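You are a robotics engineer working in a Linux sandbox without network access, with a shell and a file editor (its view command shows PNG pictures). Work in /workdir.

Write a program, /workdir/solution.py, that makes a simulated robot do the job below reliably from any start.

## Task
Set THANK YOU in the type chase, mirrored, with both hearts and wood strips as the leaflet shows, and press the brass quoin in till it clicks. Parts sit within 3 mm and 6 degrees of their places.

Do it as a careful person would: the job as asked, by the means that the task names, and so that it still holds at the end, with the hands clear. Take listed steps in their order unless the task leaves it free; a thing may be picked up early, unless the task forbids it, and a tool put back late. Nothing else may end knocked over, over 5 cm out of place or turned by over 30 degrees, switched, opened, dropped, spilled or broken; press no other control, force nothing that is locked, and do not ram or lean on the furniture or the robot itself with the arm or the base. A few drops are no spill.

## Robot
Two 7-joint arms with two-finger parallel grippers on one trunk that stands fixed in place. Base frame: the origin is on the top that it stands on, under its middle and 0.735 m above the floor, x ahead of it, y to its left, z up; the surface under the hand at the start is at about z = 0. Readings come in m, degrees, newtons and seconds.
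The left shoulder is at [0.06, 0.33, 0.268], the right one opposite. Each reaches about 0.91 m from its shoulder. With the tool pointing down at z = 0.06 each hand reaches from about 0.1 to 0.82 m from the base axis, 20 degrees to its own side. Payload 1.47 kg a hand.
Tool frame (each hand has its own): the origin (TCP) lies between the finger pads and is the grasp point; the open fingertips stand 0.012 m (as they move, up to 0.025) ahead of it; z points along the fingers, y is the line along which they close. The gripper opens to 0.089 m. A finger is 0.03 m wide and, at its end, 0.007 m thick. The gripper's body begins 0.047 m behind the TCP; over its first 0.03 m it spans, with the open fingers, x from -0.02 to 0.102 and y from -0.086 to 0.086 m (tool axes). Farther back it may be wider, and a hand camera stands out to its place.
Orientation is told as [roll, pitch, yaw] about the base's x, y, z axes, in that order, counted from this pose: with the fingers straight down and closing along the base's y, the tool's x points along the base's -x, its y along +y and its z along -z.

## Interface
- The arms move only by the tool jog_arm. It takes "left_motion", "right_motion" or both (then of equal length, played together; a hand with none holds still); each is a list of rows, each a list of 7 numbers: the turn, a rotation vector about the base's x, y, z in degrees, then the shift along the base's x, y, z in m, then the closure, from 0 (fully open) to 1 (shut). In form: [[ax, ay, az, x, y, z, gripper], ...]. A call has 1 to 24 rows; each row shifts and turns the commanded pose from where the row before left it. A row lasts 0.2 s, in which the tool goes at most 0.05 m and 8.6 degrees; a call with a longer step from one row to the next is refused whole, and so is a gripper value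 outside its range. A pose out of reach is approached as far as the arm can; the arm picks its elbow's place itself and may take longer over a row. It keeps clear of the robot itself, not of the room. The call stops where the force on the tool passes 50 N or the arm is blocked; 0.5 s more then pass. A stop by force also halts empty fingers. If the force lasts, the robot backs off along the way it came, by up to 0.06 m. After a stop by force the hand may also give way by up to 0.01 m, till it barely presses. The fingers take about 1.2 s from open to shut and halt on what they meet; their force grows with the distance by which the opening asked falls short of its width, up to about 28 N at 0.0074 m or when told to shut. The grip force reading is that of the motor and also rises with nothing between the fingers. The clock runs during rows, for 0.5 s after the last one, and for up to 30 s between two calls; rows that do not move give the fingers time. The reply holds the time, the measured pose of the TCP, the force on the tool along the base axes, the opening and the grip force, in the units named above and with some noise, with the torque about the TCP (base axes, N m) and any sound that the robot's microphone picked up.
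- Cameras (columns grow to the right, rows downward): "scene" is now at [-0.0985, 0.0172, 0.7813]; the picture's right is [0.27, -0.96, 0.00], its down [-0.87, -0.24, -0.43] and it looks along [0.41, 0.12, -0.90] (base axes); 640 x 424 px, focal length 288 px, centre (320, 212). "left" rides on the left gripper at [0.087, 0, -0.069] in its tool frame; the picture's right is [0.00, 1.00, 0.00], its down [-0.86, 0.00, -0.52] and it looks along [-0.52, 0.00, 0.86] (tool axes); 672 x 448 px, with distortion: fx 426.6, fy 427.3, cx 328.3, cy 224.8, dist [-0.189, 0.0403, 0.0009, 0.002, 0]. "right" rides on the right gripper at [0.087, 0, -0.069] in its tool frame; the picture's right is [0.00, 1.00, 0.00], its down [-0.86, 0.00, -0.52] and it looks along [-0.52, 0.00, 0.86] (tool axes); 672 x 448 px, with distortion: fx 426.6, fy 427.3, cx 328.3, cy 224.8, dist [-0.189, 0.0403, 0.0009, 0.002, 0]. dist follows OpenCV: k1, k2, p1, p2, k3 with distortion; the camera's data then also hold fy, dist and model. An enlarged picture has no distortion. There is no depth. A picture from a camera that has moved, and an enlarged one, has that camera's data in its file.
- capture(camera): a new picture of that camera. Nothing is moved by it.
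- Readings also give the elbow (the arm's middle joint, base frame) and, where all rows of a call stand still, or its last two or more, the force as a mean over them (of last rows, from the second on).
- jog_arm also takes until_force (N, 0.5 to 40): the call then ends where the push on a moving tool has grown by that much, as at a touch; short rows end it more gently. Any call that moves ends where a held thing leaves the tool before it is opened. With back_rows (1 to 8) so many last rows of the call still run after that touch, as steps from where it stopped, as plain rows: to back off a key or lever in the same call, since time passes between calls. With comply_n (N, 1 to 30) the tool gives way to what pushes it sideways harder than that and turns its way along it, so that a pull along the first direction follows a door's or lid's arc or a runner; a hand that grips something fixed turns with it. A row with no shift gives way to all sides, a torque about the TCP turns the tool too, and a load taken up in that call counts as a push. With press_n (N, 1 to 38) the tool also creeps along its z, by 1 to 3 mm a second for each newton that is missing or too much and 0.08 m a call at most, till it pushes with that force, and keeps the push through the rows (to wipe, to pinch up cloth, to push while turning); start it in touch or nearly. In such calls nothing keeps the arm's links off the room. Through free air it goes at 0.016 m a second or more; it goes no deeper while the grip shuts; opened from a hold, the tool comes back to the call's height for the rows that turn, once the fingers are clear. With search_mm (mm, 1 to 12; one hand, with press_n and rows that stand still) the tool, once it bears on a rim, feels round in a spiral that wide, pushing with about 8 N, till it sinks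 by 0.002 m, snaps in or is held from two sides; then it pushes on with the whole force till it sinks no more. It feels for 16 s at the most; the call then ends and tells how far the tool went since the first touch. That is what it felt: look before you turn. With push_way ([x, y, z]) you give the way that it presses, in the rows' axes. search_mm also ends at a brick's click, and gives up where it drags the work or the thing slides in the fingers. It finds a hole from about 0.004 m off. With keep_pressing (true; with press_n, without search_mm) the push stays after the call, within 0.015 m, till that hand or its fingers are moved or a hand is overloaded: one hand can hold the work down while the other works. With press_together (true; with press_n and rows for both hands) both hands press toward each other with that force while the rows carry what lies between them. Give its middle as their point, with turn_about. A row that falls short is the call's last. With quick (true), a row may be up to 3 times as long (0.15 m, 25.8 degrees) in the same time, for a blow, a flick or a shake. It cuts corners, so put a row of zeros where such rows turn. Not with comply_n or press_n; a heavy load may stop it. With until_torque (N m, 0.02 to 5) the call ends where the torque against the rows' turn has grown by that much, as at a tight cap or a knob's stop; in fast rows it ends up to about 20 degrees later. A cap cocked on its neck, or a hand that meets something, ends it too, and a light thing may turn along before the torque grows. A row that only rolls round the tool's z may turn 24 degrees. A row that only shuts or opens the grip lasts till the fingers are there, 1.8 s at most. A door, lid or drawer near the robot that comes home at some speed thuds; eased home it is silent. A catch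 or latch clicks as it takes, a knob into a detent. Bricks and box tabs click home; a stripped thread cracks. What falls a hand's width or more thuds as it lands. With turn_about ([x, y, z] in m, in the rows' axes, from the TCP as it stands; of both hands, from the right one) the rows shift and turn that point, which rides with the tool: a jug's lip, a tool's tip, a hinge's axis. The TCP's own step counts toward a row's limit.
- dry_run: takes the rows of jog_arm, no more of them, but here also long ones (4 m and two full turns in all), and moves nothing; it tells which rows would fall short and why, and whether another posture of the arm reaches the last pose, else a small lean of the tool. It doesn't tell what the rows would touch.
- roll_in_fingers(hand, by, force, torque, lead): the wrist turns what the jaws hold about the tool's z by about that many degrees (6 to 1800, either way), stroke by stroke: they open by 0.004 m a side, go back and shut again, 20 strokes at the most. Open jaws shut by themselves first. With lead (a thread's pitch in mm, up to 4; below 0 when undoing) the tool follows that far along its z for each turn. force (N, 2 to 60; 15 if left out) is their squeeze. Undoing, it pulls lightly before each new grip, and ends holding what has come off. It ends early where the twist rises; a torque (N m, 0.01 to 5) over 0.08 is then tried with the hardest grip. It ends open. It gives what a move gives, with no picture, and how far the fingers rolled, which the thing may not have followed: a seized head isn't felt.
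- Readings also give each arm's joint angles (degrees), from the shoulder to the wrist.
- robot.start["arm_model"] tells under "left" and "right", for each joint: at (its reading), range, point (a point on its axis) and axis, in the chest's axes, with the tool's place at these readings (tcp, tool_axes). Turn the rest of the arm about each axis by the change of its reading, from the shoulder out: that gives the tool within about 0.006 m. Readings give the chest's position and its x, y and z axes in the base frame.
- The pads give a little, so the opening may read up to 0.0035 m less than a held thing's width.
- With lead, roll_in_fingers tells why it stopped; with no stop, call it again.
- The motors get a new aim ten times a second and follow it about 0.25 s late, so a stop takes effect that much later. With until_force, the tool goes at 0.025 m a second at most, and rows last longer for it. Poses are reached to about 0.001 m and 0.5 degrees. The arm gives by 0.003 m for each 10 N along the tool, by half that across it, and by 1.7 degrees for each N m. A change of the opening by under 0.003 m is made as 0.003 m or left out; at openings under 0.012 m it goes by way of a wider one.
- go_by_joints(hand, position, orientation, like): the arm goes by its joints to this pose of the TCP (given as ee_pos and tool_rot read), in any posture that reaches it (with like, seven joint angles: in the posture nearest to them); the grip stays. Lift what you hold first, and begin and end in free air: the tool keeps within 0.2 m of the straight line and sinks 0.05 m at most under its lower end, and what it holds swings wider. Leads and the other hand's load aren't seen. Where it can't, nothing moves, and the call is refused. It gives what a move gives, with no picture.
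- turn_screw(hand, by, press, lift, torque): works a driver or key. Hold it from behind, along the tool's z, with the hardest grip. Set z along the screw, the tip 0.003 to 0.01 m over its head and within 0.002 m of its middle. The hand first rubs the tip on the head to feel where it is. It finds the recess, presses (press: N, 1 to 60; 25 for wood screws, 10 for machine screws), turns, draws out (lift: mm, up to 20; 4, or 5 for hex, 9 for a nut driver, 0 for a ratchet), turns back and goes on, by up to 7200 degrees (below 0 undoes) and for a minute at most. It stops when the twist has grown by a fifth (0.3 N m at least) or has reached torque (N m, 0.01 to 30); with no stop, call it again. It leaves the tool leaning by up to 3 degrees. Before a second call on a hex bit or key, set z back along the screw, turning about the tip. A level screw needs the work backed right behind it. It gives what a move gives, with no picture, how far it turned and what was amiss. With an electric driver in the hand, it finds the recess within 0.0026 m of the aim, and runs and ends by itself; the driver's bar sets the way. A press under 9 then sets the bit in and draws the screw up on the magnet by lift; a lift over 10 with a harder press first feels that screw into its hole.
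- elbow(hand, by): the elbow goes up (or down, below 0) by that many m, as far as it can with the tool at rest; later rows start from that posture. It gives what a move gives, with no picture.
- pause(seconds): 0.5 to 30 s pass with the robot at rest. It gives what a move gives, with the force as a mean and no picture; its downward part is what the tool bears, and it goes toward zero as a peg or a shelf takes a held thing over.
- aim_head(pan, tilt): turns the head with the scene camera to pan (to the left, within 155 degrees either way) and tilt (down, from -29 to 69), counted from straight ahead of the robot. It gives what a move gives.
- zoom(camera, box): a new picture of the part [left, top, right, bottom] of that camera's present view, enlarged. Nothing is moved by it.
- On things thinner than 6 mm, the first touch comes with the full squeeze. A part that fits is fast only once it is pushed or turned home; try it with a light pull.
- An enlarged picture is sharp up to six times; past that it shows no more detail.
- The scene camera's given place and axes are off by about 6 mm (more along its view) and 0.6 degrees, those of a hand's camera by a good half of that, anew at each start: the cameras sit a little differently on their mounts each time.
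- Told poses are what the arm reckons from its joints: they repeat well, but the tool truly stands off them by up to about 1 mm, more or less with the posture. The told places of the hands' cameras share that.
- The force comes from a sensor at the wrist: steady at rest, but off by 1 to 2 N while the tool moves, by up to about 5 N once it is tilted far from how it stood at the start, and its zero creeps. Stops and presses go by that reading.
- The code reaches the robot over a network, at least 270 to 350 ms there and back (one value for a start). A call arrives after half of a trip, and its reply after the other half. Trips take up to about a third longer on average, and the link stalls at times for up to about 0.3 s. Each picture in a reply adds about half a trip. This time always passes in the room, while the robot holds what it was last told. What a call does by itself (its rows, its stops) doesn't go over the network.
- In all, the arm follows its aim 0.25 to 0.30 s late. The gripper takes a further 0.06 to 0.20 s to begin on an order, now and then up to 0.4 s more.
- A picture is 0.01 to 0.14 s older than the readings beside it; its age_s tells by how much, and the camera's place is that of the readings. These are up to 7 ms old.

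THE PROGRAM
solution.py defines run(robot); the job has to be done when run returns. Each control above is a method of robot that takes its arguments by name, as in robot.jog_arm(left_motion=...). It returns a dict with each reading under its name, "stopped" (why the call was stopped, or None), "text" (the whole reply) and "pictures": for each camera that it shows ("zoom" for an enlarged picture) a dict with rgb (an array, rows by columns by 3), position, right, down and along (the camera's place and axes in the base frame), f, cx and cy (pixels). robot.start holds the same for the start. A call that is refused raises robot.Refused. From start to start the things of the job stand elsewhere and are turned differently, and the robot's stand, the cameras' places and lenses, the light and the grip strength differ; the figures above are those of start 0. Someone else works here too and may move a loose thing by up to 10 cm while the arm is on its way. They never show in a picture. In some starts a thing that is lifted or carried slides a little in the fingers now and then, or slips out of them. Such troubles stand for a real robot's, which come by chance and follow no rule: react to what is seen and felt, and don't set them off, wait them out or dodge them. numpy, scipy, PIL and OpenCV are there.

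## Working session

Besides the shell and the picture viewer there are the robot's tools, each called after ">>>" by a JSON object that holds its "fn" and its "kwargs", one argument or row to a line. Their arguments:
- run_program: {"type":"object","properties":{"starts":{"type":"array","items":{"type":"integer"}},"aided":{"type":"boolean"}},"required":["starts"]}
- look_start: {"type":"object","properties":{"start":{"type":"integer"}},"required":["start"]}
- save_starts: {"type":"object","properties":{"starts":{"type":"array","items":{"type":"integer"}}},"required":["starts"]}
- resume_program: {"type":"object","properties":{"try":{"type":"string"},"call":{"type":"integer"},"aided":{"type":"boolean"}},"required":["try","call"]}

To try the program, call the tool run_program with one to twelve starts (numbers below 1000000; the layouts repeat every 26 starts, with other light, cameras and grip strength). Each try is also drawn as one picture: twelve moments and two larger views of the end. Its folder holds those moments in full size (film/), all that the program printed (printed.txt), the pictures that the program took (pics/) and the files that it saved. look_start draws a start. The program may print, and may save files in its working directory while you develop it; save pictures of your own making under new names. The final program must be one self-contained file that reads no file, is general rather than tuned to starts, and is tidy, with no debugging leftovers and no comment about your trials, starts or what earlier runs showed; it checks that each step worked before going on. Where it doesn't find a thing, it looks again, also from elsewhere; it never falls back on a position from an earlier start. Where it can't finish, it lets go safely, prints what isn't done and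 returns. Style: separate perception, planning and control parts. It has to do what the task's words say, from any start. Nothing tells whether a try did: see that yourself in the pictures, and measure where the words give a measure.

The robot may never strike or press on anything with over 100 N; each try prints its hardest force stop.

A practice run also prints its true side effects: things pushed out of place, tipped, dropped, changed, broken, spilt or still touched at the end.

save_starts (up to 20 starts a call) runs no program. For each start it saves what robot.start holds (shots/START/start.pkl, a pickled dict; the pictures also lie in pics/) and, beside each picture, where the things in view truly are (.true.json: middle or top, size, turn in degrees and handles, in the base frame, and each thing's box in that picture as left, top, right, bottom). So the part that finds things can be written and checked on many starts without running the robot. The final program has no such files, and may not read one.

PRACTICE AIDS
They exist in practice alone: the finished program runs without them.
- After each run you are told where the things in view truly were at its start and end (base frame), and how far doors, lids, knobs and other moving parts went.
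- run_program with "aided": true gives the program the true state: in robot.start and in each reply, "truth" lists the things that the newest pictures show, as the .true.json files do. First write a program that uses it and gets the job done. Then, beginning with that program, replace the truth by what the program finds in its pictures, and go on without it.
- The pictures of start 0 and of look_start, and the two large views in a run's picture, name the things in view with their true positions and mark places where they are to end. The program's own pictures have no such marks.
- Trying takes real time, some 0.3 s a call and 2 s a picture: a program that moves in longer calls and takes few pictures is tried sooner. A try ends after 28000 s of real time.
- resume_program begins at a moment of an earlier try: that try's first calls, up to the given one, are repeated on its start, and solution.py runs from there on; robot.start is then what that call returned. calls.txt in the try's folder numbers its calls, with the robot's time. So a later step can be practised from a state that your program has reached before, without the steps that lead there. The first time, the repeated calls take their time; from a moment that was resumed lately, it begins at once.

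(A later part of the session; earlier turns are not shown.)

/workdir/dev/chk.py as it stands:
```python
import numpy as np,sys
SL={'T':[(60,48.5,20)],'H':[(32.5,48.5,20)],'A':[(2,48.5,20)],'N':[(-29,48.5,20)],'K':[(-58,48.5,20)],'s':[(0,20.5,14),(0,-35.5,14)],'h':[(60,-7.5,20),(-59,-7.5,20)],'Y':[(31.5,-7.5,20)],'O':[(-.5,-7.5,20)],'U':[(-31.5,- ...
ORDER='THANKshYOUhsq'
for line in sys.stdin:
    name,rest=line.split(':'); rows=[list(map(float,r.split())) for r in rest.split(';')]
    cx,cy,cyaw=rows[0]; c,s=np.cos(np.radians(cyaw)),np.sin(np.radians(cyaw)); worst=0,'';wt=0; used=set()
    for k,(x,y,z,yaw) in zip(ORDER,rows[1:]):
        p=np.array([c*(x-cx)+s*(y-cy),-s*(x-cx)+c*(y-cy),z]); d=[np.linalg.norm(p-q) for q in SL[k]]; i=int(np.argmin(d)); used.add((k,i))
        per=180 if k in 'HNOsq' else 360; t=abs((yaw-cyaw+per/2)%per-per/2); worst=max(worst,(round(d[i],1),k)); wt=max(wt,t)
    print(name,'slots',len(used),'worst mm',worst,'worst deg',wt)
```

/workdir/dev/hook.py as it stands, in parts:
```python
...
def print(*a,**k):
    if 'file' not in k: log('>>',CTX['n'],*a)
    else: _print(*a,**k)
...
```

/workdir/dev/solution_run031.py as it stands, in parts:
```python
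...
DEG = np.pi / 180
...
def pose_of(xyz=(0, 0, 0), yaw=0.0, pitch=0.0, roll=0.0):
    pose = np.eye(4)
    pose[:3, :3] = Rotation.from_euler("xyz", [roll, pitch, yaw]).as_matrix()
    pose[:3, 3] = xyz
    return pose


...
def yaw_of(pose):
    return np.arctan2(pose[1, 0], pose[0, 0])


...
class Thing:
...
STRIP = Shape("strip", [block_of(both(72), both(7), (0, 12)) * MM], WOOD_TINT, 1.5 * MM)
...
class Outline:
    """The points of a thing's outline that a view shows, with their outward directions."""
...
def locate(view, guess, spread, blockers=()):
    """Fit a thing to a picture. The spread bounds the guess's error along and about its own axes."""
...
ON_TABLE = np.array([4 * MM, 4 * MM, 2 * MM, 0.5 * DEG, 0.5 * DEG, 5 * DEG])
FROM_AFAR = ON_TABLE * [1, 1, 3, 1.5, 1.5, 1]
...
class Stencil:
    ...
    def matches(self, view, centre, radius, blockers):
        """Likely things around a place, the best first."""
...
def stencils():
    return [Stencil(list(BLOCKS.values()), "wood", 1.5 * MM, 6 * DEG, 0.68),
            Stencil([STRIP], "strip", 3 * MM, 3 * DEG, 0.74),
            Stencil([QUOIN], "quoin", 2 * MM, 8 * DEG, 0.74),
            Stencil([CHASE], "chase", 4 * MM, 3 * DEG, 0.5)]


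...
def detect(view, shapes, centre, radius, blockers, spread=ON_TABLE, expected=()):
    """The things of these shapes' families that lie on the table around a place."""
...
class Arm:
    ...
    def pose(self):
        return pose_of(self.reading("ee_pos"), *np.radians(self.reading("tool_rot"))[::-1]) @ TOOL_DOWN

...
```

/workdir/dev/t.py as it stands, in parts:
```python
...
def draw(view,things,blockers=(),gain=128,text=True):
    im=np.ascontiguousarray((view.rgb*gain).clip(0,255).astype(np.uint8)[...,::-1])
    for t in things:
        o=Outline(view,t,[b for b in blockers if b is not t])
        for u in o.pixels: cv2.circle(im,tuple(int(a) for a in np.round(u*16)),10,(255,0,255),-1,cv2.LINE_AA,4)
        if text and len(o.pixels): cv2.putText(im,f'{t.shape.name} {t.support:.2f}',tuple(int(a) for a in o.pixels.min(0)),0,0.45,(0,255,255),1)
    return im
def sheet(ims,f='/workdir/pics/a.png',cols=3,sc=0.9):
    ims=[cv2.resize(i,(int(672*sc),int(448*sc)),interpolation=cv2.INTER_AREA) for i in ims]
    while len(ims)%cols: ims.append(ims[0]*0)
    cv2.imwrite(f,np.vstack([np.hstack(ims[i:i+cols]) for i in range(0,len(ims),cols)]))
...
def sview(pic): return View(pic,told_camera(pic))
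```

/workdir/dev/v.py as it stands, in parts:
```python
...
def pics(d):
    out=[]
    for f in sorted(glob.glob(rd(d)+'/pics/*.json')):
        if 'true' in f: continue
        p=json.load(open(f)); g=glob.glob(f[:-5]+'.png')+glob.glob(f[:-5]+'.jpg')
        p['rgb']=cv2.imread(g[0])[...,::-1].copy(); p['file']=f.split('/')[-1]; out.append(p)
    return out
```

View /workdir/runs/031_start475/film.png

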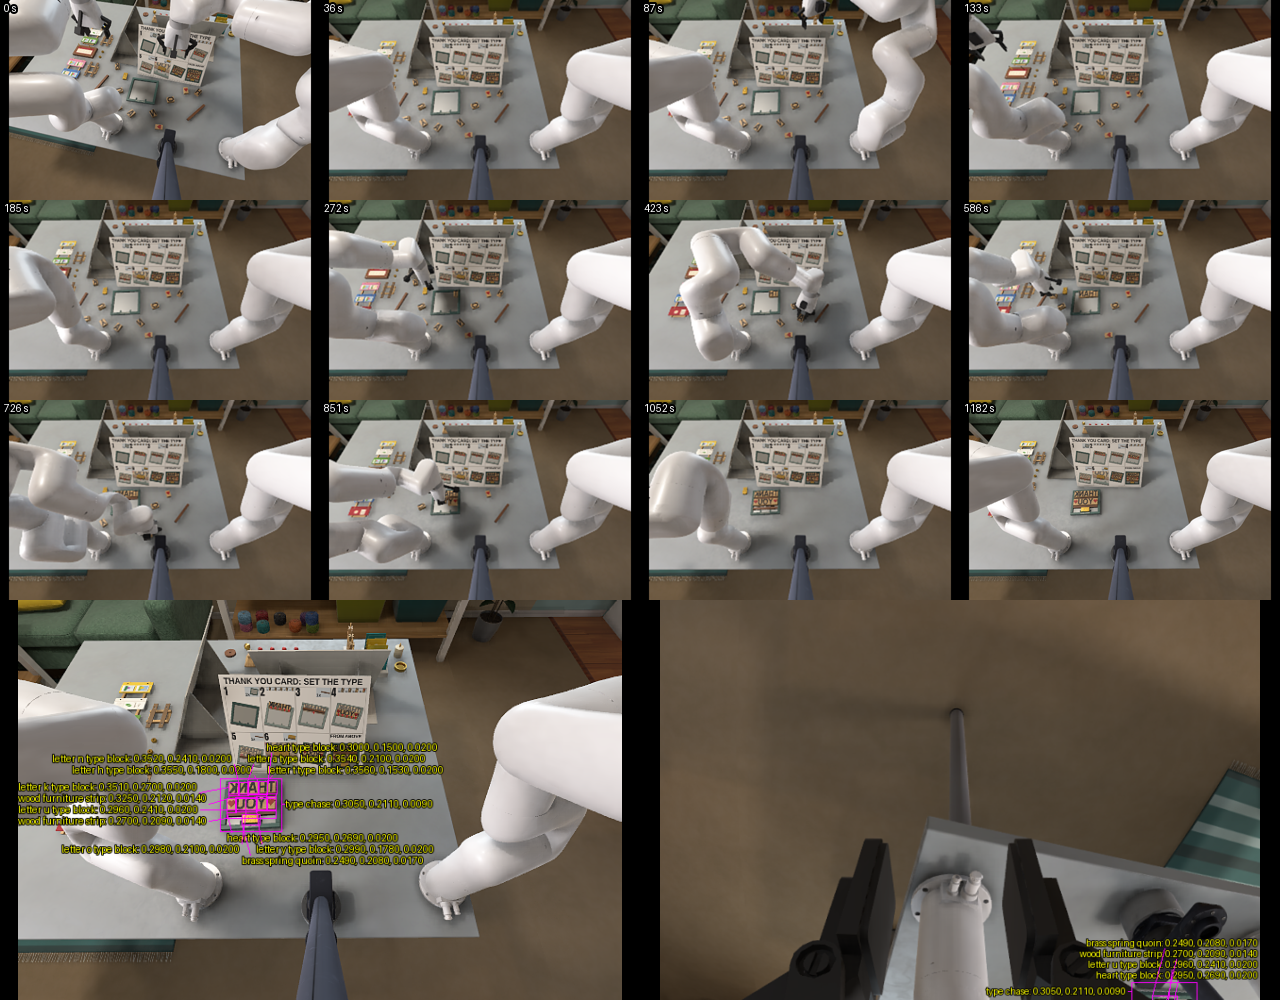

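>>> {"fn": "run_program", "kwargs": {
  "starts": [1044,1071,1098,1126,1153,1181,1208,1236]
}}

```text
start 1044: the program ran to its end; ended at 1180 s after 562 calls; force stops 0; side effects: none; picture: runs/032_start1044/film.png
truly, at the start (base frame, m): type chase middle [0.24, 0.05, 0.009], turned -90.0 degrees; letter t type block middle [0.092, 0.061, 0.012], turned 86.0 degrees; letter h type block middle [0.325, -0.08, 0.012], turned 93.0 degrees; letter a type block middle [0.082, 0.213, 0.012], turned -164.0 degrees; letter n type block middle [0.088, -0.23, 0.012], turned 131.0 degrees; letter k type block middle [0.184, 0.291, 0.012], turned 107.0 degrees; wood furniture strip middle [0.338, 0.285, 0.006], turned -14.0 degrees; heart type block middle [0.245, 0.211, 0.012], turned 133.0 degrees; letter y type block middle [0.252, -0.097, 0.012], turned -106.0 degrees; letter o type block middle [0.035, -0.086, 0.012], turned -127.0 degrees; letter u type block middle [0.179, 0.182, 0.012], turned 101.0 degrees; heart type block middle [0.114, -0.125, 0.012], turned -81.0 degrees; wood furniture strip middle [0.194, -0.251, 0.006], turned 65.0 degrees; brass spring quoin middle [0.343, 0.201, 0.009], turned 93.0 degrees; type leaflet middle [0.465, -0.091, 0.133], turned -89.0 degrees; brass thumb nut middle [0.46, 0.435, 0.006], turned 180.0 degrees
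truly, at the end (base frame, m): type chase middle [0.24, 0.05, 0.009], turned -90.0 degrees; letter t type block middle [0.289, -0.01, 0.02], turned -90.0 degrees; letter h type block middle [0.289, 0.017, 0.02], turned 90.0 degrees; letter a type block middle [0.289, 0.047, 0.02], turned -90.0 degrees; letter n type block middle [0.289, 0.078, 0.02], turned 90.0 degrees; letter k type block middle [0.289, 0.107, 0.02], turned -90.0 degrees; wood furniture strip middle [0.204, 0.05, 0.014], turned 90.0 degrees; heart type block middle [0.233, -0.01, 0.02], turned -90.0 degrees; letter y type block middle [0.233, 0.018, 0.02], turned -90.0 degrees; letter o type block middle [0.232, 0.05, 0.02], turned -90.0 degrees; letter u type block middle [0.233, 0.081, 0.02], turned -90.0 degrees; heart type block middle [0.233, 0.109, 0.02], turned -90.0 degrees; wood furniture strip middle [0.261, 0.05, 0.014], turned -90.0 degrees; brass spring quoin middle [0.184, 0.05, 0.017], turned -90.0 degrees
Setback: a part has left the left hand.
Setback: go_by_joints was refused: it found no way there; nothing moved.
Setback: the chase is not where it was.
The type is set and the quoin has clicked.

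start 1071: the program ran to its end; ended at 1010 s after 488 calls; force stops 0; side effects: none; picture: runs/032_start1071/film.png
truly, at the start (base frame, m): type chase middle [0.304, 0.095, 0.009], turned -86.0 degrees; letter t type block middle [0.423, 0.271, 0.012], turned 153.0 degrees; letter h type block middle [0.132, -0.139, 0.012], turned 39.0 degrees; letter a type block middle [0.1, 0.065, 0.012], turned 132.0 degrees; letter n type block middle [0.086, -0.067, 0.012], turned 94.0 degrees; letter k type block middle [0.318, 0.355, 0.012], turned -24.0 degrees; wood furniture strip middle [0.134, 0.179, 0.006], turned -42.0 degrees; heart type block middle [0.171, 0.042, 0.012], turned -175.0 degrees; letter y type block middle [0.213, 0.344, 0.012], turned 129.0 degrees; letter o type block middle [0.324, -0.08, 0.012], turned -68.0 degrees; letter u type block middle [0.186, 0.436, 0.012], turned 65.0 degrees; heart type block middle [0.164, -0.033, 0.012], turned -3.0 degrees; wood furniture strip middle [0.285, -0.247, 0.006], turned 81.0 degrees; brass spring quoin middle [0.279, 0.249, 0.009], turned -30.0 degrees; type leaflet middle [0.526, -0.025, 0.133], turned -88.0 degrees; lantern leaflet middle [0.731, -0.1, 0.133], turned 90.0 degrees
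truly, at the end (base frame, m): type chase middle [0.304, 0.095, 0.009], turned -86.0 degrees; letter t type block middle [0.358, 0.039, 0.02], turned -86.0 degrees; letter h type block middle [0.355, 0.066, 0.02], turned 94.0 degrees; letter a type block middle [0.353, 0.096, 0.02], turned -86.0 degrees; letter n type block middle [0.351, 0.127, 0.02], turned -86.0 degrees; letter k type block middle [0.349, 0.156, 0.02], turned -86.0 degrees; wood furniture strip middle [0.325, 0.097, 0.014], turned -86.0 degrees; heart type block middle [0.293, 0.153, 0.02], turned -86.0 degrees; letter y type block middle [0.3, 0.063, 0.02], turned -86.0 degrees; letter o type block middle [0.297, 0.095, 0.02], turned -86.0 degrees; letter u type block middle [0.295, 0.126, 0.02], turned -86.0 degrees; heart type block middle [0.302, 0.035, 0.02], turned -86.0 degrees; wood furniture strip middle [0.266, 0.128, 0.021], turned -86.0 degrees; brass spring quoin middle [0.248, 0.091, 0.017], turned -86.0 degrees
Setback: go_by_joints was refused: it found no way there; nothing moved.
Setback: go_by_joints was refused: it found no way there; nothing moved.
The type is set and the quoin has clicked.

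start 1098: the program ran to its end; ended at 1042 s after 496 calls; force stops 0; side effects: none; picture: runs/032_start1098/film.png
truly, at the start (base frame, m): type chase middle [0.299, 0.048, 0.009], turned 80.0 degrees; letter t type block middle [0.192, 0.284, 0.012], turned 96.0 degrees; letter h type block middle [0.36, -0.137, 0.012], turned 145.0 degrees; letter a type block middle [0.366, 0.272, 0.012], turned -23.0 degrees; letter n type block middle [0.142, -0.091, 0.012], turned -54.0 degrees; letter k type block middle [0.039, 0.188, 0.012], turned -116.0 degrees; wood furniture strip middle [0.227, 0.393, 0.006], turned 127.0 degrees; heart type block middle [0.151, -0.215, 0.012], turned -137.0 degrees; letter y type block middle [0.079, 0.064, 0.012], turned 170.0 degrees; letter o type block middle [0.34, -0.301, 0.012], turned -174.0 degrees; letter u type block middle [0.276, 0.193, 0.012], turned 4.0 degrees; heart type block middle [0.125, -0.014, 0.012], turned -61.0 degrees; wood furniture strip middle [0.314, -0.219, 0.006], turned -14.0 degrees; brass spring quoin middle [0.175, 0.206, 0.009], turned -123.0 degrees; type leaflet middle [0.534, -0.07, 0.133], turned -90.0 degrees; album leaflet middle [0.7, 0.256, 0.133], turned 180.0 degrees
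truly, at the end (base frame, m): type chase middle [0.299, 0.049, 0.009], turned 81.0 degrees; letter t type block middle [0.261, 0.116, 0.02], turned 81.0 degrees; letter h type block middle [0.256, 0.089, 0.02], turned 81.0 degrees; letter a type block middle [0.251, 0.059, 0.02], turned 81.0 degrees; letter n type block middle [0.246, 0.028, 0.02], turned 81.0 degrees; letter k type block middle [0.241, -0.002, 0.02], turned 81.0 degrees; wood furniture strip middle [0.334, 0.042, 0.014], turned 80.0 degrees; heart type block middle [0.316, 0.107, 0.02], turned 81.0 degrees; letter y type block middle [0.311, 0.079, 0.02], turned 81.0 degrees; letter o type block middle [0.306, 0.047, 0.02], turned -99.0 degrees; letter u type block middle [0.301, 0.017, 0.02], turned 80.0 degrees; heart type block middle [0.297, -0.011, 0.02], turned 81.0 degrees; wood furniture strip middle [0.279, 0.052, 0.014], turned -99.0 degrees; brass spring quoin middle [0.355, 0.039, 0.017], turned -99.0 degrees
Setback: the fingers did not get hold of the T.
Setback: a part has left the right hand.
The type is set and the quoin has clicked.

start 1126: the program ran to its end; ended at 1224 s after 553 calls; force stops 0; side effects: none; picture: runs/032_start1126/film.png
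truly, at the start (base frame, m): type chase middle [0.24, -0.15, 0.009], turned -90.0 degrees; letter t type block middle [0.299, 0.039, 0.012], turned -56.0 degrees; letter h type block middle [0.339, -0.399, 0.012], turned -23.0 degrees; letter a type block middle [0.129, 0.15, 0.012], turned -38.0 degrees; letter n type block middle [0.176, -0.322, 0.012], turned -106.0 degrees; letter k type block middle [0.349, 0.147, 0.012], turned 7.0 degrees; wood furniture strip middle [0.356, -0.085, 0.006], turned -95.0 degrees; heart type block middle [0.106, -0.057, 0.012], turned -140.0 degrees; letter y type block middle [0.333, -0.321, 0.012], turned 51.0 degrees; letter o type block middle [0.257, -0.338, 0.012], turned -100.0 degrees; letter u type block middle [0.083, -0.221, 0.012], turned -38.0 degrees; heart type block middle [0.001, -0.237, 0.012], turned 59.0 degrees; brass spring quoin middle [0.209, 0.048, 0.009], turned -15.0 degrees; album leaflet middle [0.65, 0.056, 0.133], turned 180.0 degrees; type leaflet middle [0.484, -0.27, 0.133], turned -90.0 degrees; lantern leaflet middle [0.681, -0.35, 0.133], turned 90.0 degrees
truly, at the end (base frame, m): type chase middle [0.24, -0.15, 0.009], turned -90.0 degrees; letter t type block middle [0.289, -0.21, 0.02], turned -90.0 degrees; letter h type block middle [0.289, -0.183, 0.02], turned -90.0 degrees; letter a type block middle [0.289, -0.153, 0.02], turned -90.0 degrees; letter n type block middle [0.289, -0.122, 0.02], turned -90.0 degrees; letter k type block middle [0.289, -0.093, 0.02], turned -90.0 degrees; wood furniture strip middle [0.261, -0.15, 0.014], turned 90.0 degrees; heart type block middle [0.233, -0.21, 0.02], turned -90.0 degrees; letter y type block middle [0.233, -0.182, 0.02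], turned -90.0 degrees; letter o type block middle [0.233, -0.15, 0.02], turned -90.0 degrees; letter u type block middle [0.233, -0.119, 0.02], turned -90.0 degrees; heart type block middle [0.233, -0.091, 0.02], turned -90.0 degrees; wood furniture strip middle [0.205, -0.15, 0.014], turned -90.0 degrees; brass spring quoin middle [0.184, -0.15, 0.017], turned 91.0 degrees
Setback: the T is not where it was.
Setback: go_by_joints was refused: it found no way there; nothing moved.
Setback: the U has shifted in the fingers.
Setback: a part has left the right hand.
Setback: a part has left the right hand.
The type is set and the quoin has clicked.

start 1153: the program ran to its end; ended at 850 s after 413 calls; force stops 0; side effects: none; picture: runs/032_start1153/film.png
truly, at the start (base frame, m): type chase middle [0.305, -0.19, 0.009], turned -101.0 degrees; letter t type block middle [0.285, -0.047, 0.012], turned -166.0 degrees; letter h type block middle [0.293, -0.563, 0.012], turned 107.0 degrees; letter a type block middle [0.256, -0.344, 0.012], turned -79.0 degrees; letter n type block middle [0.328, -0.409, 0.012], turned -100.0 degrees; letter k type block middle [0.356, 0.066, 0.012], turned -38.0 degrees; wood furniture strip middle [0.163, 0.171, 0.006], turned 103.0 degrees; heart type block middle [0.148, -0.078, 0.012], turned 128.0 degrees; letter y type block middle [0.21, 0.038, 0.012], turned 59.0 degrees; letter o type block middle [0.327, -0.497, 0.012], turned 91.0 degrees; letter u type block middle [0.387, -0.047, 0.012], turned 76.0 degrees; heart type block middle [0.17, -0.435, 0.012], turned -78.0 degrees; wood furniture strip middle [0.312, -0.454, 0.006], turned -2.0 degrees; brass spring quoin middle [0.118,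 -0.206, 0.009], turned -99.0 degrees; album leaflet middle [0.7, 0.006, 0.133], turned -180.0 degrees; chipboard spacer middle [0.395, 0.175, 0.011], turned -90.0 degrees
truly, at the end (base frame, m): type chase middle [0.305, -0.19, 0.009], turned -101.0 degrees; letter t type block middle [0.342, -0.258, 0.02], turned -101.0 degrees; letter h type block middle [0.347, -0.231, 0.02], turned 79.0 degrees; letter a type block middle [0.352, -0.201, 0.02], turned -101.0 degrees; letter n type block middle [0.358, -0.171, 0.02], turned 79.0 degrees; letter k type block middle [0.363, -0.142, 0.02], turned -101.0 degrees; wood furniture strip middle [0.27, -0.183, 0.014], turned -101.0 degrees; heart type block middle [0.286, -0.248, 0.02], turned -100.0 degrees; letter y type block middle [0.292, -0.22, 0.02], turned -101.0 degrees; letter o type block middle [0.297, -0.188, 0.02], turned 79.0 degrees; letter u type block middle [0.303, -0.158, 0.02], turned -100.0 degrees; heart type block middle [0.308, -0.131, 0.02], turned -100.0 degrees; wood furniture strip middle [0.325, -0.193, 0.014], turned 79.0 degrees; brass spring quoin middle [0.249, -0.18, 0.017], turned 79.0 degrees
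The type is set and the quoin has clicked.

start 1181: the program ran to its end; ended at 940 s after 454 calls; force stops 0; side effects: none; picture: runs/032_start1181/film.png
truly, at the start (base frame, m): type chase middle [0.197, 0.198, 0.009], turned -88.0 degrees; letter t type block middle [0.208, 0.523, 0.012], turned 81.0 degrees; letter h type block middle [0.382, 0.175, 0.012], turned 13.0 degrees; letter a type block middle [0.419, 0.493, 0.012], turned 173.0 degrees; letter n type block middle [0.358, -0.004, 0.012], turned 24.0 degrees; letter k type block middle [0.336, 0.264, 0.012], turned 8.0 degrees; wood furniture strip middle [0.146, 0.443, 0.006], turned -27.0 degrees; heart type block middle [0.174, 0.024, 0.012], turned -34.0 degrees; letter y type block middle [0.336, 0.11, 0.012], turned -89.0 degrees; letter o type block middle [0.277, -0.006, 0.012], turned 13.0 degrees; letter u type block middle [0.387, 0.351, 0.012], turned -66.0 degrees; heart type block middle [0.263, 0.347, 0.012], turned -22.0 degrees; wood furniture strip middle [0.253, -0.136, 0.006], turned 103.0 degrees; brass spring quoin middle [0.309, 0.426, 0.009], turned 5.0 degrees; album front cover middle [0.247, 0.723, 0.011], turned 180.0 degrees; blue album page middle [0.335, 0.723, 0.012], turned 180.0 degrees
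truly, at the end (base frame, m): type chase middle [0.197, 0.198, 0.009], turned -88.0 degrees; letter t type block middle [0.248, 0.14, 0.02], turned -88.0 degrees; letter h type block middle [0.247, 0.167, 0.02], turned -88.0 degrees; letter a type block middle [0.246, 0.198, 0.02], turned -88.0 degrees; letter n type block middle [0.245, 0.229, 0.02], turned 92.0 degrees; letter k type block middle [0.244, 0.257, 0.02], turned -88.0 degrees; wood furniture strip middle [0.162, 0.197, 0.014], turned 92.0 degrees; heart type block middle [0.192, 0.138, 0.02], turned -88.0 degrees; letter y type block middle [0.191, 0.166, 0.02], turned -88.0 degrees; letter o type block middle [0.19, 0.198, 0.02], turned 92.0 degrees; letter u type block middle [0.189, 0.229, 0.02], turned -88.0 degrees; heart type block middle [0.188, 0.257, 0.02], turned -88.0 degrees; wood furniture strip middle [0.218, 0.199, 0.014], turned -88.0 degrees; brass spring quoin middle [0.141, 0.196, 0.017], turned -89.0 degrees
The type is set and the quoin has clicked.

start 1208: the program ran to its end; ended at 1205 s after 552 calls; force stops 0; side effects: none; picture: runs/032_start1208/film.png
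truly, at the start (base frame, m): type chase middle [0.313, -0.132, 0.009], turned -84.0 degrees; letter t type block middle [0.181, 0.109, 0.012], turned -87.0 degrees; letter h type block middle [0.355, -0.286, 0.012], turned 141.0 degrees; letter a type block middle [0.106, 0.006, 0.012], turned -7.0 degrees; letter n type block middle [0.119, -0.059, 0.012], turned -90.0 degrees; letter k type block middle [0.282, 0.04, 0.012], turned 134.0 degrees; wood furniture strip middle [0.159, 0.061, 0.006], turned 172.0 degrees; heart type block middle [0.063, -0.228, 0.012], turned -168.0 degrees; letter y type block middle [0.437, 0.056, 0.012], turned 141.0 degrees; letter u type block middle [0.286, 0.256, 0.012], turned 120.0 degrees; heart type block middle [0.142, -0.221, 0.012], turned 87.0 degrees; wood furniture strip middle [0.34, -0.395, 0.006], turned -153.0 degrees; brass spring quoin middle [0.338, 0.116, 0.009], turned -54.0 degrees; type leaflet middle [0.534, -0.22, 0.133], turned -90.0 degrees; album leaflet middle [0.7, 0.106, 0.133], turned 180.0 degrees; chipboard spacer middle [0.395, 0.275, 0.011], turned -90.0 degrees
truly, at the end (base frame, m): type chase middle [0.314, -0.132, 0.009], turned -84.0 degrees; letter t type block middle [0.368, -0.186, 0.02], turned -84.0 degrees; letter h type block middle [0.365, -0.159, 0.02], turned 96.0 degrees; letter a type block middle [0.362, -0.129, 0.02], turned -84.0 degrees; letter n type block middle [0.359, -0.098, 0.02], turned 96.0 degrees; letter k type block middle [0.356, -0.069, 0.02], turned -84.0 degrees; wood furniture strip middle [0.278, -0.135, 0.014], turned -84.0 degrees; heart type block middle [0.3, -0.074, 0.02], turned -84.0 degrees; letter y type block middle [0.309, -0.164,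 0.02], turned -84.0 degrees; letter o type block middle [0.306, -0.132, 0.02], turned 96.0 degrees; letter u type block middle [0.303, -0.101, 0.02], turned -84.0 degrees; heart type block middle [0.312, -0.192, 0.02], turned -84.0 degrees; wood furniture strip middle [0.334, -0.129, 0.014], turned -84.0 degrees; brass spring quoin middle [0.257, -0.137, 0.017], turned -84.0 degrees
Setback: a part has left the right hand.
Setback: go_by_joints was refused: it found no way there; nothing moved.
Setback: the A has shifted in the fingers.
Setback: go_by_joints was refused: it found no way there; nothing moved.
Setback: a part has left the right hand.
Setback: go_by_joints was refused: it found no way there; nothing moved.
The type is set and the quoin has clicked.

start 1236: the program ran to its end; ended at 1129 s after 555 calls; force stops 0; side effects: none; picture: runs/032_start1236/film.png
truly, at the start (base frame, m): type chase middle [0.29, -0.22, 0.009], turned 180.0 degrees; letter t type block middle [0.343, 0.1, 0.012], turned -16.0 degrees; letter h type block middle [0.375, -0.405, 0.012], turned 172.0 degrees; letter a type block middle [0.092, -0.099, 0.012], turned -15.0 degrees; letter n type block middle [0.121, -0.243, 0.012], turned -120.0 degrees; letter k type block middle [0.422, 0.039, 0.012], turned 64.0 degrees; wood furniture strip middle [0.124, 0.065, 0.006], turned -145.0 degrees; heart type block middle [0.302, -0.09, 0.012], turned 102.0 degrees; letter y type block middle [0.394, -0.033, 0.012], turned 32.0 degrees; letter o type block middle [0.35, -0.526, 0.012], turned -150.0 degrees; letter u type block middle [0.277, -0.376, 0.012], turned 159.0 degrees; heart type block middle [0.159, -0.409, 0.012], turned -170.0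 degrees; wood furniture strip middle [0.296, -0.463, 0.006], turned 8.0 degrees; brass spring quoin middle [0.312, 0.02, 0.009], turned -91.0 degrees; type leaflet middle [0.534, -0.32, 0.133], turned -90.0 degrees; chipboard spacer middle [0.395, 0.175, 0.011], turned -90.0 degrees
truly, at the end (base frame, m): type chase middle [0.29, -0.22, 0.009], turned 180.0 degrees; letter t type block middle [0.23, -0.269, 0.02], turned 180.0 degrees; letter h type block middle [0.257, -0.269, 0.02], turned 0.0 degrees; letter a type block middle [0.287, -0.269, 0.02], turned 180.0 degrees; letter n type block middle [0.318, -0.269, 0.02], turned 180.0 degrees; letter k type block middle [0.347, -0.269, 0.02], turned 180.0 degrees; wood furniture strip middle [0.29, -0.184, 0.014], turned 0.0 degrees; heart type block middle [0.23, -0.213, 0.02], turned 180.0 degrees; letter y type block middle [0.258, -0.213, 0.02], turned 180.0 degrees; letter o type block middle [0.29, -0.212, 0.02], turned 0.0 degrees; letter u type block middle [0.321, -0.213, 0.02], turned 180.0 degrees; heart type block middle [0.349, -0.213, 0.02], turned 180.0 degrees; wood furniture strip middle [0.29, -0.241, 0.014], turned 0.0 degrees; brass spring quoin middle [0.29, -0.164, 0.017], turned 180.0 degrees
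Setback: a part has left the right hand.
Setback: a part has left the right hand.
Setback: a part has left the right hand.
Setback: the strip has shifted in the fingers.
The type is set and the quoin has clicked.
```

```bash
cd /workdir/dev && python3 chk.py <<'EOF'
1044:240 50 -90;289 -10 20 -90;289 17 20 90;289 47 20 -90;289 78 20 90;289 107 20 -90;204 50 14 90;233 -10 20 -90;233 18 20 -90;232 50 20 -90;233 81 20 -90;233 109 20 -90;261 50 14 -90;184 50 17 -90
1071:304 95 -86;358 39 20 -86;355 66 20 94;353 96 20 -86;351 127 20 -86;349 156 20 -86;325 97 14 -86;293 153 20 -86;300 63 20 -86;297 95 20 -86;295 126 20 -86;302 35 20 -86;266 128 21 -86;248 91 17 -86
1098:299 49 81;261 116 20 81;256 89 20 81;251 59 20 81;246 28 20 81;241 -2 20 81;334 42 14 80;316 107 20 81;311 79 20 81;306 47 20 -99;301 17 20 80;297 -11 20 81;279 52 14 -99;355 39 17 -99
1126:240 -150 -90;289 -210 20 -90;289 -183 20 -90;289 -153 20 -90;289 -122 20 -90;289 -93 20 -90;261 -150 14 90;233 -210 20 -90;233 -182 20 -90;233 -150 20 -90;233 -119 20 -90;233 -91 20 -90;205 -150 14 -90;184 -150 17 91
1153:305 -190 -101;342 -258 20 -101;347 -231 20 79;352 -201 20 -101;358 -171 20 79;363 -142 20 -101;270 -183 14 -101;286 -248 20 -100;292 -220 20 -101;297 -188 20 79;303 -158 20 -100;308 -131 20 -100;325 -193 14 79;249 -180 17 79
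1181:197 198 -88;248 140 20 -88;247 167 20 -88;246 198 20 -88;245 229 20 92;244 257 20 -88;162 197 14 92;192 138 20 -88;191 166 20 -88;190 198 20 92;189 229 20 -88;188 257 20 -88;218 199 14 -88;141 196 17 -89
1208:314 -132 -84;368 -186 20 -84;365 -159 20 96;362 -129 20 -84;359 -98 20 96;356 -69 20 -84;278 -135 14 -84;300 -74 20 -84;309 -164 20 -84;306 -132 20 96;303 -101 20 -84;312 -192 20 -84;334 -129 14 -84;257 -137 17 -84
1236:290 -220 180;230 -269 20 180;257 -269 20 0;287 -269 20 180;318 -269 20 180;347 -269 20 180;290 -184 14 0;230 -213 20 180;258 -213 20 180;290 -212 20 0;321 -213 20 180;349 -213 20 180;290 -241 14 0;290 -164 17 180
EOF
cd ..
tail -75 runs/032_start1071/calls.txt | tr '\n' ';' | cut -c1-2500; echo; ls runs/032_start1071/pics | tail -30 | tr '\n' ' '
```

```text
1044 slots 13 worst mm (np.float64(1.1), 'N') worst deg 0
1071 slots 13 worst mm (np.float64(36.3), 's') worst deg 0
1098 slots 13 worst mm (np.float64(1.7), 'K') worst deg 1.0
1126 slots 13 worst mm (np.float64(1.1), 'N') worst deg 1.0
1153 slots 13 worst mm (np.float64(1.2), 'q') worst deg 1.0
1181 slots 13 worst mm (np.float64(0.9), 'K') worst deg 1.0
1208 slots 13 worst mm (np.float64(1.6), 'q') worst deg 0
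1236 slots 13 worst mm (np.float64(1.1), 'N') worst deg 0
412 873.0 s go_by_joints;413 874.7 s go_by_joints;414 876.5 s go_by_joints;415 878.2 s go_by_joints;416 879.9 s go_by_joints;417 880.3 s capture;418 882.0 s jog_arm;419 885.5 s jog_arm;420 887.0 s jog_arm;421 888.7 s jog_arm;422 891.3 s go_by_joints;423 893.9 s go_by_joints;424 894.2 s capture;425 896.1 s jog_arm;426 899.5 s jog_arm;427 900.7 s jog_arm;428 902.2 s jog_arm;429 902.5 s capture;430 904.8 s go_by_joints;431 906.9 s jog_arm;432 907.2 s capture;433 910.2 s jog_arm;434 911.9 s go_by_joints;435 912.2 s capture;436 913.9 s jog_arm;437 917.2 s jog_arm;438 921.2 s jog_arm;439 922.3 s jog_arm;440 923.8 s jog_arm;441 924.1 s capture;442 927.7 s go_by_joints;443 930.3 s go_by_joints;444 932.8 s go_by_joints;445 934.6 s go_by_joints;446 936.4 s go_by_joints;447 938.1 s go_by_joints;448 940.6 s go_by_joints;449 942.9 s jog_arm;450 945.6 s go_by_joints;451 947.6 s go_by_joints;452 949.4 s go_by_joints;453 952.0 s go_by_joints;454 953.7 s go_by_joints;455 954.0 s capture;456 956.0 s jog_arm;457 959.4 s jog_arm;458 961.1 s jog_arm;459 962.9 s jog_arm;460 964.6 s go_by_joints;461 964.9 s capture;462 966.8 s jog_arm;463 970.4 s jog_arm;464 971.9 s jog_arm;465 973.4 s jog_arm;466 973.6 s capture;467 976.5 s jog_arm;468 977.6 s go_by_joints;469 977.9 s capture;470 979.8 s jog_arm;471 983.2 s jog_arm;472 984.8 s jog_arm;473 986.5 s jog_arm;474 988.1 s jog_arm;475 989.8 s jog_arm;476 991.5 s jog_arm;477 993.2 s jog_arm;478 994.4 s jog_arm;479 994.8 s capture;480 997.8 s go_by_joints;481 1000.2 s go_by_joints;482 1001.9 s go_by_joints;483 1004.3 s go_by_joints;484 1006.0 s go_by_joints;485 1007.8 s go_by_joints;486 1009.6 s go_by_joints;

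437_left.json 437_left.png 440_left.json 440_left.png 446_left.json 446_left.png 457_left.json 457_left.png 471_right.json 471_right.png 478_right.json 478_right.png 484_right.json 484_right.png 487_right.json 487_right.png 490_right.json 490_right.png 496_right.json 496_right.png 511_left.json 511_left.png 517_left.json 517_left.png 522_left.json 522_left.png 525_left.json 525_left.png 535_left.json 535_left.png 
```

View /workdir/runs/032_start1071/film.png

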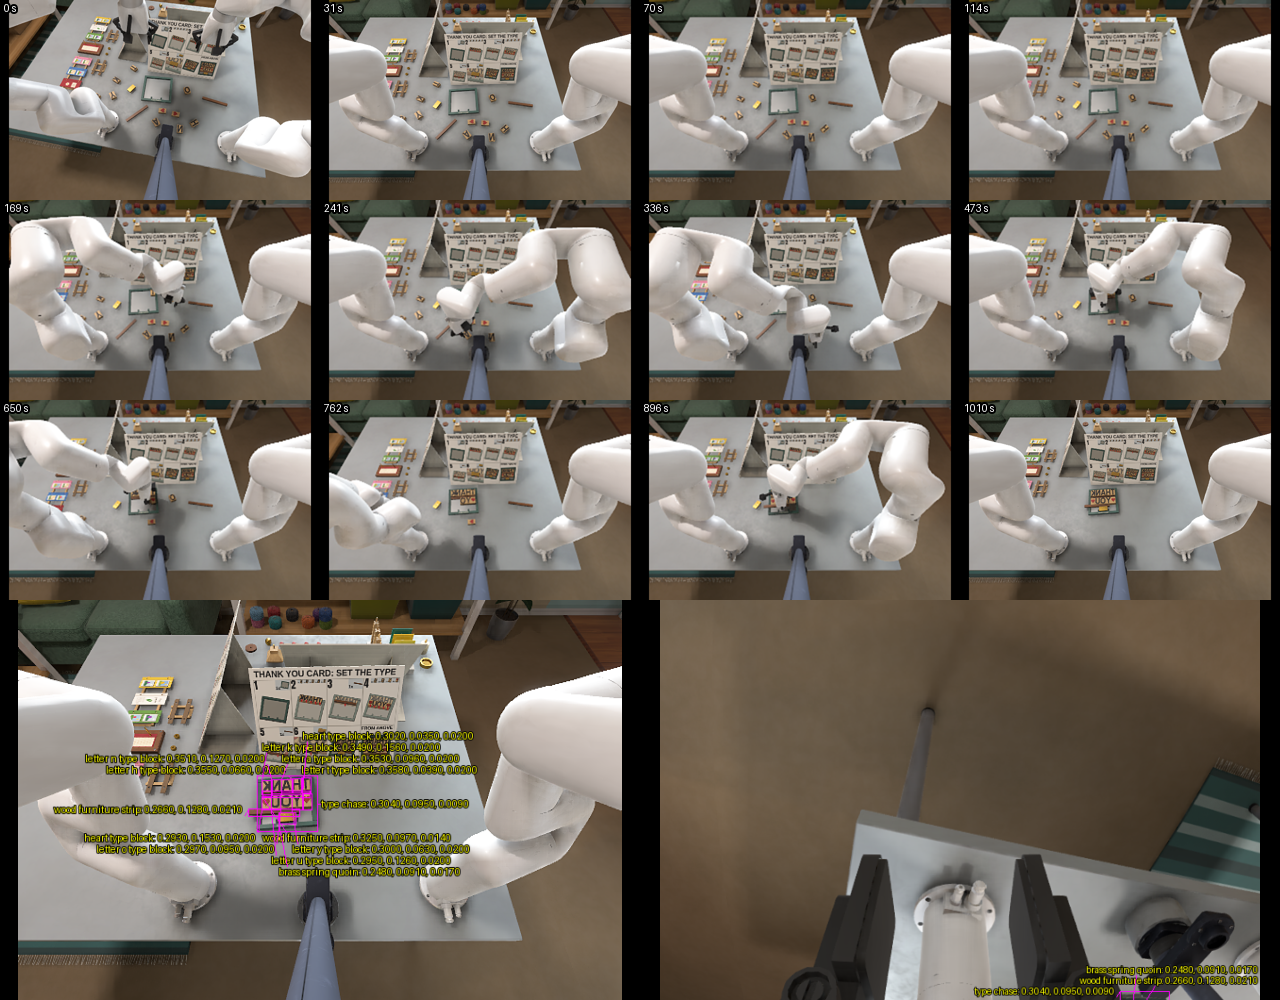

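```bash
cd /workdir && python3 - <<'EOF'
import cv2,numpy as np
d='runs/032_start1071/pics/'
fs=['471_right','478_right','484_right','487_right','490_right','496_right','517_left','522_left','535_left']
ims=[]
for f in fs:
    im=cv2.imread(d+f+'.png'); cv2.putText(im,f,(5,22),0,0.8,(0,255,255),2); ims.append(cv2.resize(im,None,fx=0.8,fy=0.8,interpolation=cv2.INTER_AREA))
cv2.imwrite('pics/a.png',np.vstack([np.hstack(ims[i:i+3]) for i in range(0,9,3)]))
EOF
cat runs/032_start1071/pics/471_right.json; cat dev/t.py | head -40
```

```text
{"position": [0.2779, -0.2933, 0.1453], "right": [-0.9883, 0.1529, 0.0002], "down": [0.131, 0.8463, 0.5163], "along": [0.0788, 0.5102, -0.8564], "f": 426.6, "cx": 328.3, "cy": 224.8, "fy": 427.3, "dist": [-0.189, 0.0403, 0.0009, 0.002, 0], "model": "radial", "age_s": 0.028}import sys,pickle,glob,time,json; sys.path.insert(0,'/workdir/dev')
from sol import *
import sol
np.set_printoptions(suppress=True,linewidth=200,precision=2)
def load(f): return pickle.load(open(f,'rb'))
def toolpose(st,h):
    T=pose_of(st[h+'_ee_pos'],*np.radians(st[h+'_tool_rot'])[::-1]); return T@TOOL_DOWN
def shape_of(n):
    if 'letter' in n: return BLOCKS[n[7].upper()]
    for k,s in (('heart',BLOCKS['heart']),('strip',STRIP),('quoin',QUOIN),('chase',CHASE),('leaflet',STAND)):
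        if k in n: return s
def things_of(truth): return [Thing(shape_of(t['name']),pose_of((*t['centre'][:2],t['foot_top_z'][0]),np.radians(t['yaw']))) for t in truth if shape_of(t['name'])]
def draw(view,things,blockers=(),gain=128,text=True):
    im=np.ascontiguousarray((view.rgb*gain).clip(0,255).astype(np.uint8)[...,::-1])
    for t in things:
        o=Outline(view,t,[b for b in blockers if b is not t])
        for u in o.pixels: cv2.circle(im,tuple(int(a) for a in np.round(u*16)),10,(255,0,255),-1,cv2.LINE_AA,4)
        if text and len(o.pixels): cv2.putText(im,f'{t.shape.name} {t.support:.2f}',tuple(int(a) for a in o.pixels.min(0)),0,0.45,(0,255,255),1)
    return im
def sheet(ims,f='/workdir/pics/a.png',cols=3,sc=0.9):
    ims=[cv2.resize(i,(int(672*sc),int(448*sc)),interpolation=cv2.INTER_AREA) for i in ims]
    while len(ims)%cols: ims.append(ims[0]*0)
    cv2.imwrite(f,np.vstack([np.hstack(ims[i:i+cols]) for i in range(0,len(ims),cols)]))
SV=np.array([1e3]*3+[1/DEG]*3)
SURVEY={int(d.split('start')[1]):d for d in glob.glob('/workdir/runs/009_*')+glob.glob('/workdir/runs/010_*')}
NOM=np.eye(4); NOM[:3,:3]=Rotation.from_matrix(np.c_[[0,1,0],[-.857,0,-.515],[-.515,0,.857]]).as_matrix(); NOM[:3,3]=[.087,0,-.069]
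def sview(pic): return View(pic,told_camera(pic))
```

View /workdir/pics/a.png

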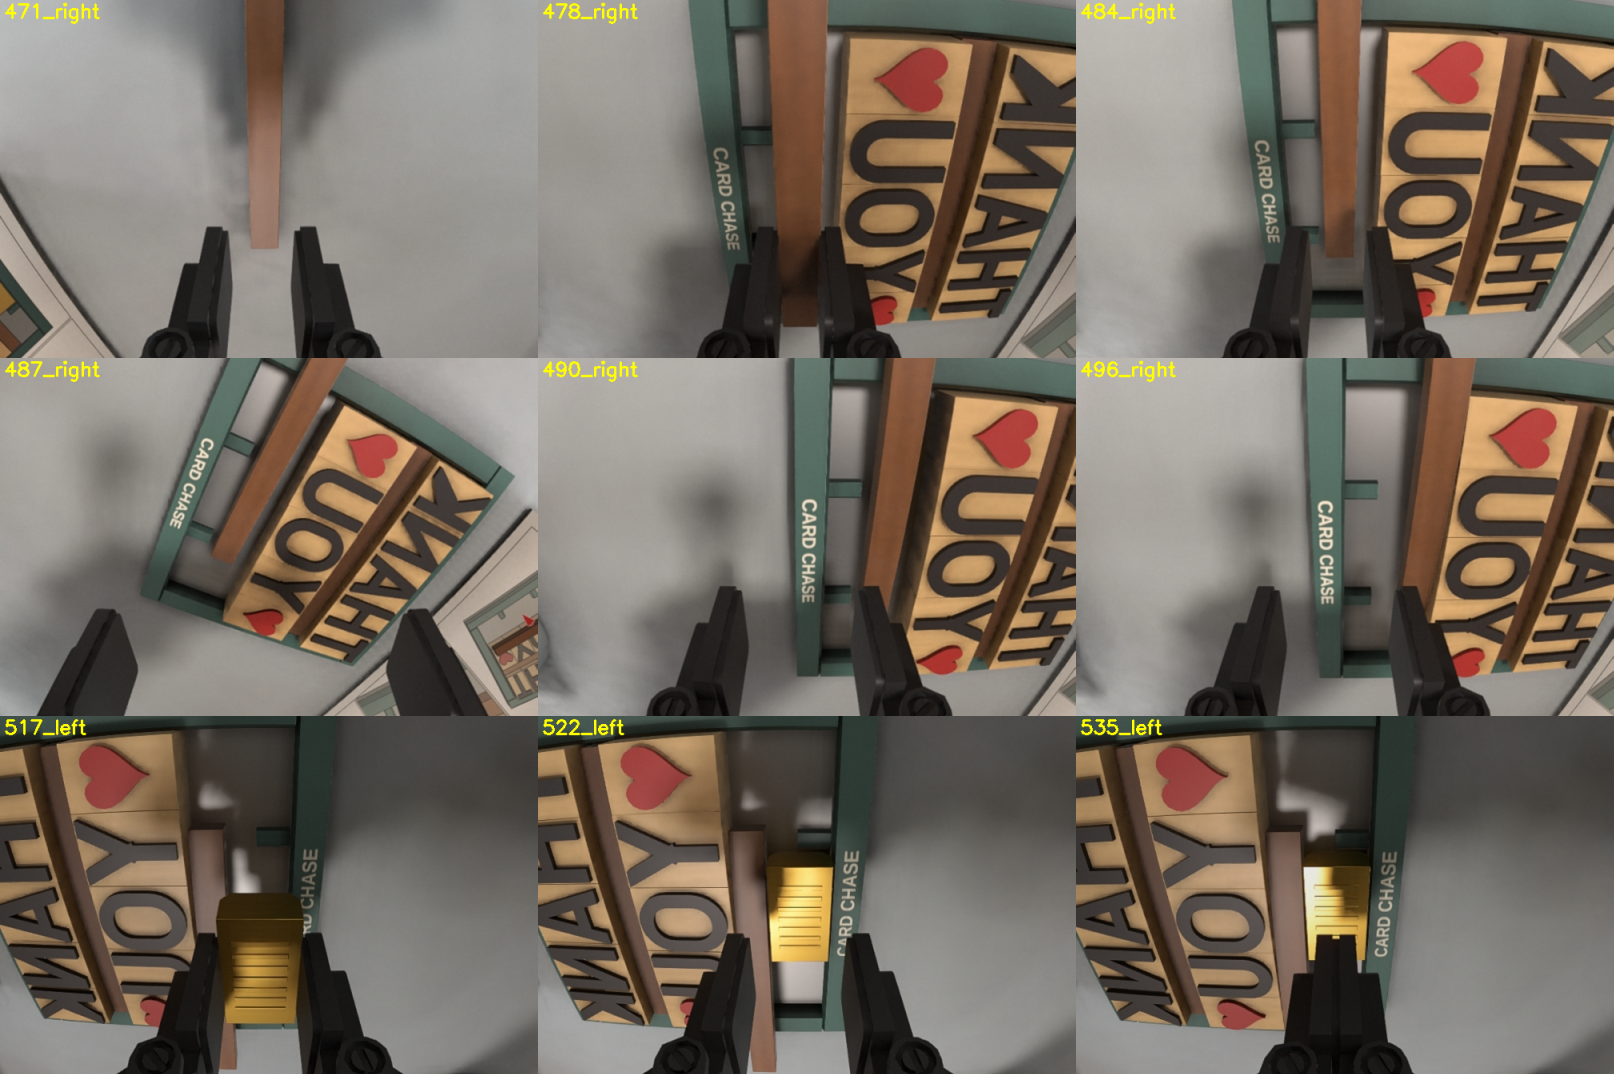

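```bash
cd /workdir/dev && cat > s1.py <<'EOF'
from v import *
P=pics('/workdir/runs/032_start1071')
print([p['file'][:-5] for p in P][:16])
ims=[]
for p in P[:16]:
    v=sview(p)
    if 'scene' in p['file'] and p is P[0]: continue
    T=[t for t in detect(v,[STRIP],v.middle,0.42,[],FROM_AFAR) if t.pose[1,3]<0]
    print(p['file'],[(np.round(t.pose[:2,3]*1e3),round(yaw_of(t.pose)/DEG),round(t.support,2)) for t in T])
    if T: ims.append(draw(v,T))
sheet(ims[:6],cols=3,sc=0.8)
p=[p for p in P if p['file'].startswith('471')][0]; v=sview(p)
for c in ((0.285,-0.247),(0.291,-0.207)):
    g=Thing(STRIP,pose_of((*c,0),81*DEG)); t=locate(v,g,ON_TABLE*1.5); print(c,t.pose[:3,3]*1e3,t.support,Outline(v,t,()).share)
print([(m.pose[:2,3]*1e3,m.support) for m in stencils()[1].matches(v,np.array([0.291,-0.207,0]),0.13,[])])
EOF
python3 s1.py
```

```text
['000_left', '000_right', '000_scene', '022_scene', '023_zoom', '024_zoom', '025_zoom', '026_zoom', '027_zoom', '028_left', '038_left', '047_right', '057_right', '079_left', '088_left', '097_left']
000_left.json []
000_right.json []
000_scene.json [(array([ 291., -236.]), 81, np.float64(0.91))]
022_scene.json [(array([ 291., -240.]), 81, np.float64(1.0))]
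023_zoom.json [(array([ 291., -241.]), 81, np.float64(1.0))]
024_zoom.json []
025_zoom.json [(array([ 292., -241.]), 81, np.float64(1.0))]
026_zoom.json []
027_zoom.json [(array([ 293., -241.]), 81, np.float64(1.0))]
028_left.json []
038_left.json []
047_right.json []
057_right.json [(array([ 281., -259.]), 81, np.float64(1.0))]
079_left.json []
088_left.json []
097_left.json []
(0.285, -0.247) [ 284.57 -245.05    1.72] 1.0 0.7761904761904762
(0.291, -0.207) [ 289.47 -213.05    1.52] 0.7035398230088495 1.0
[]
```

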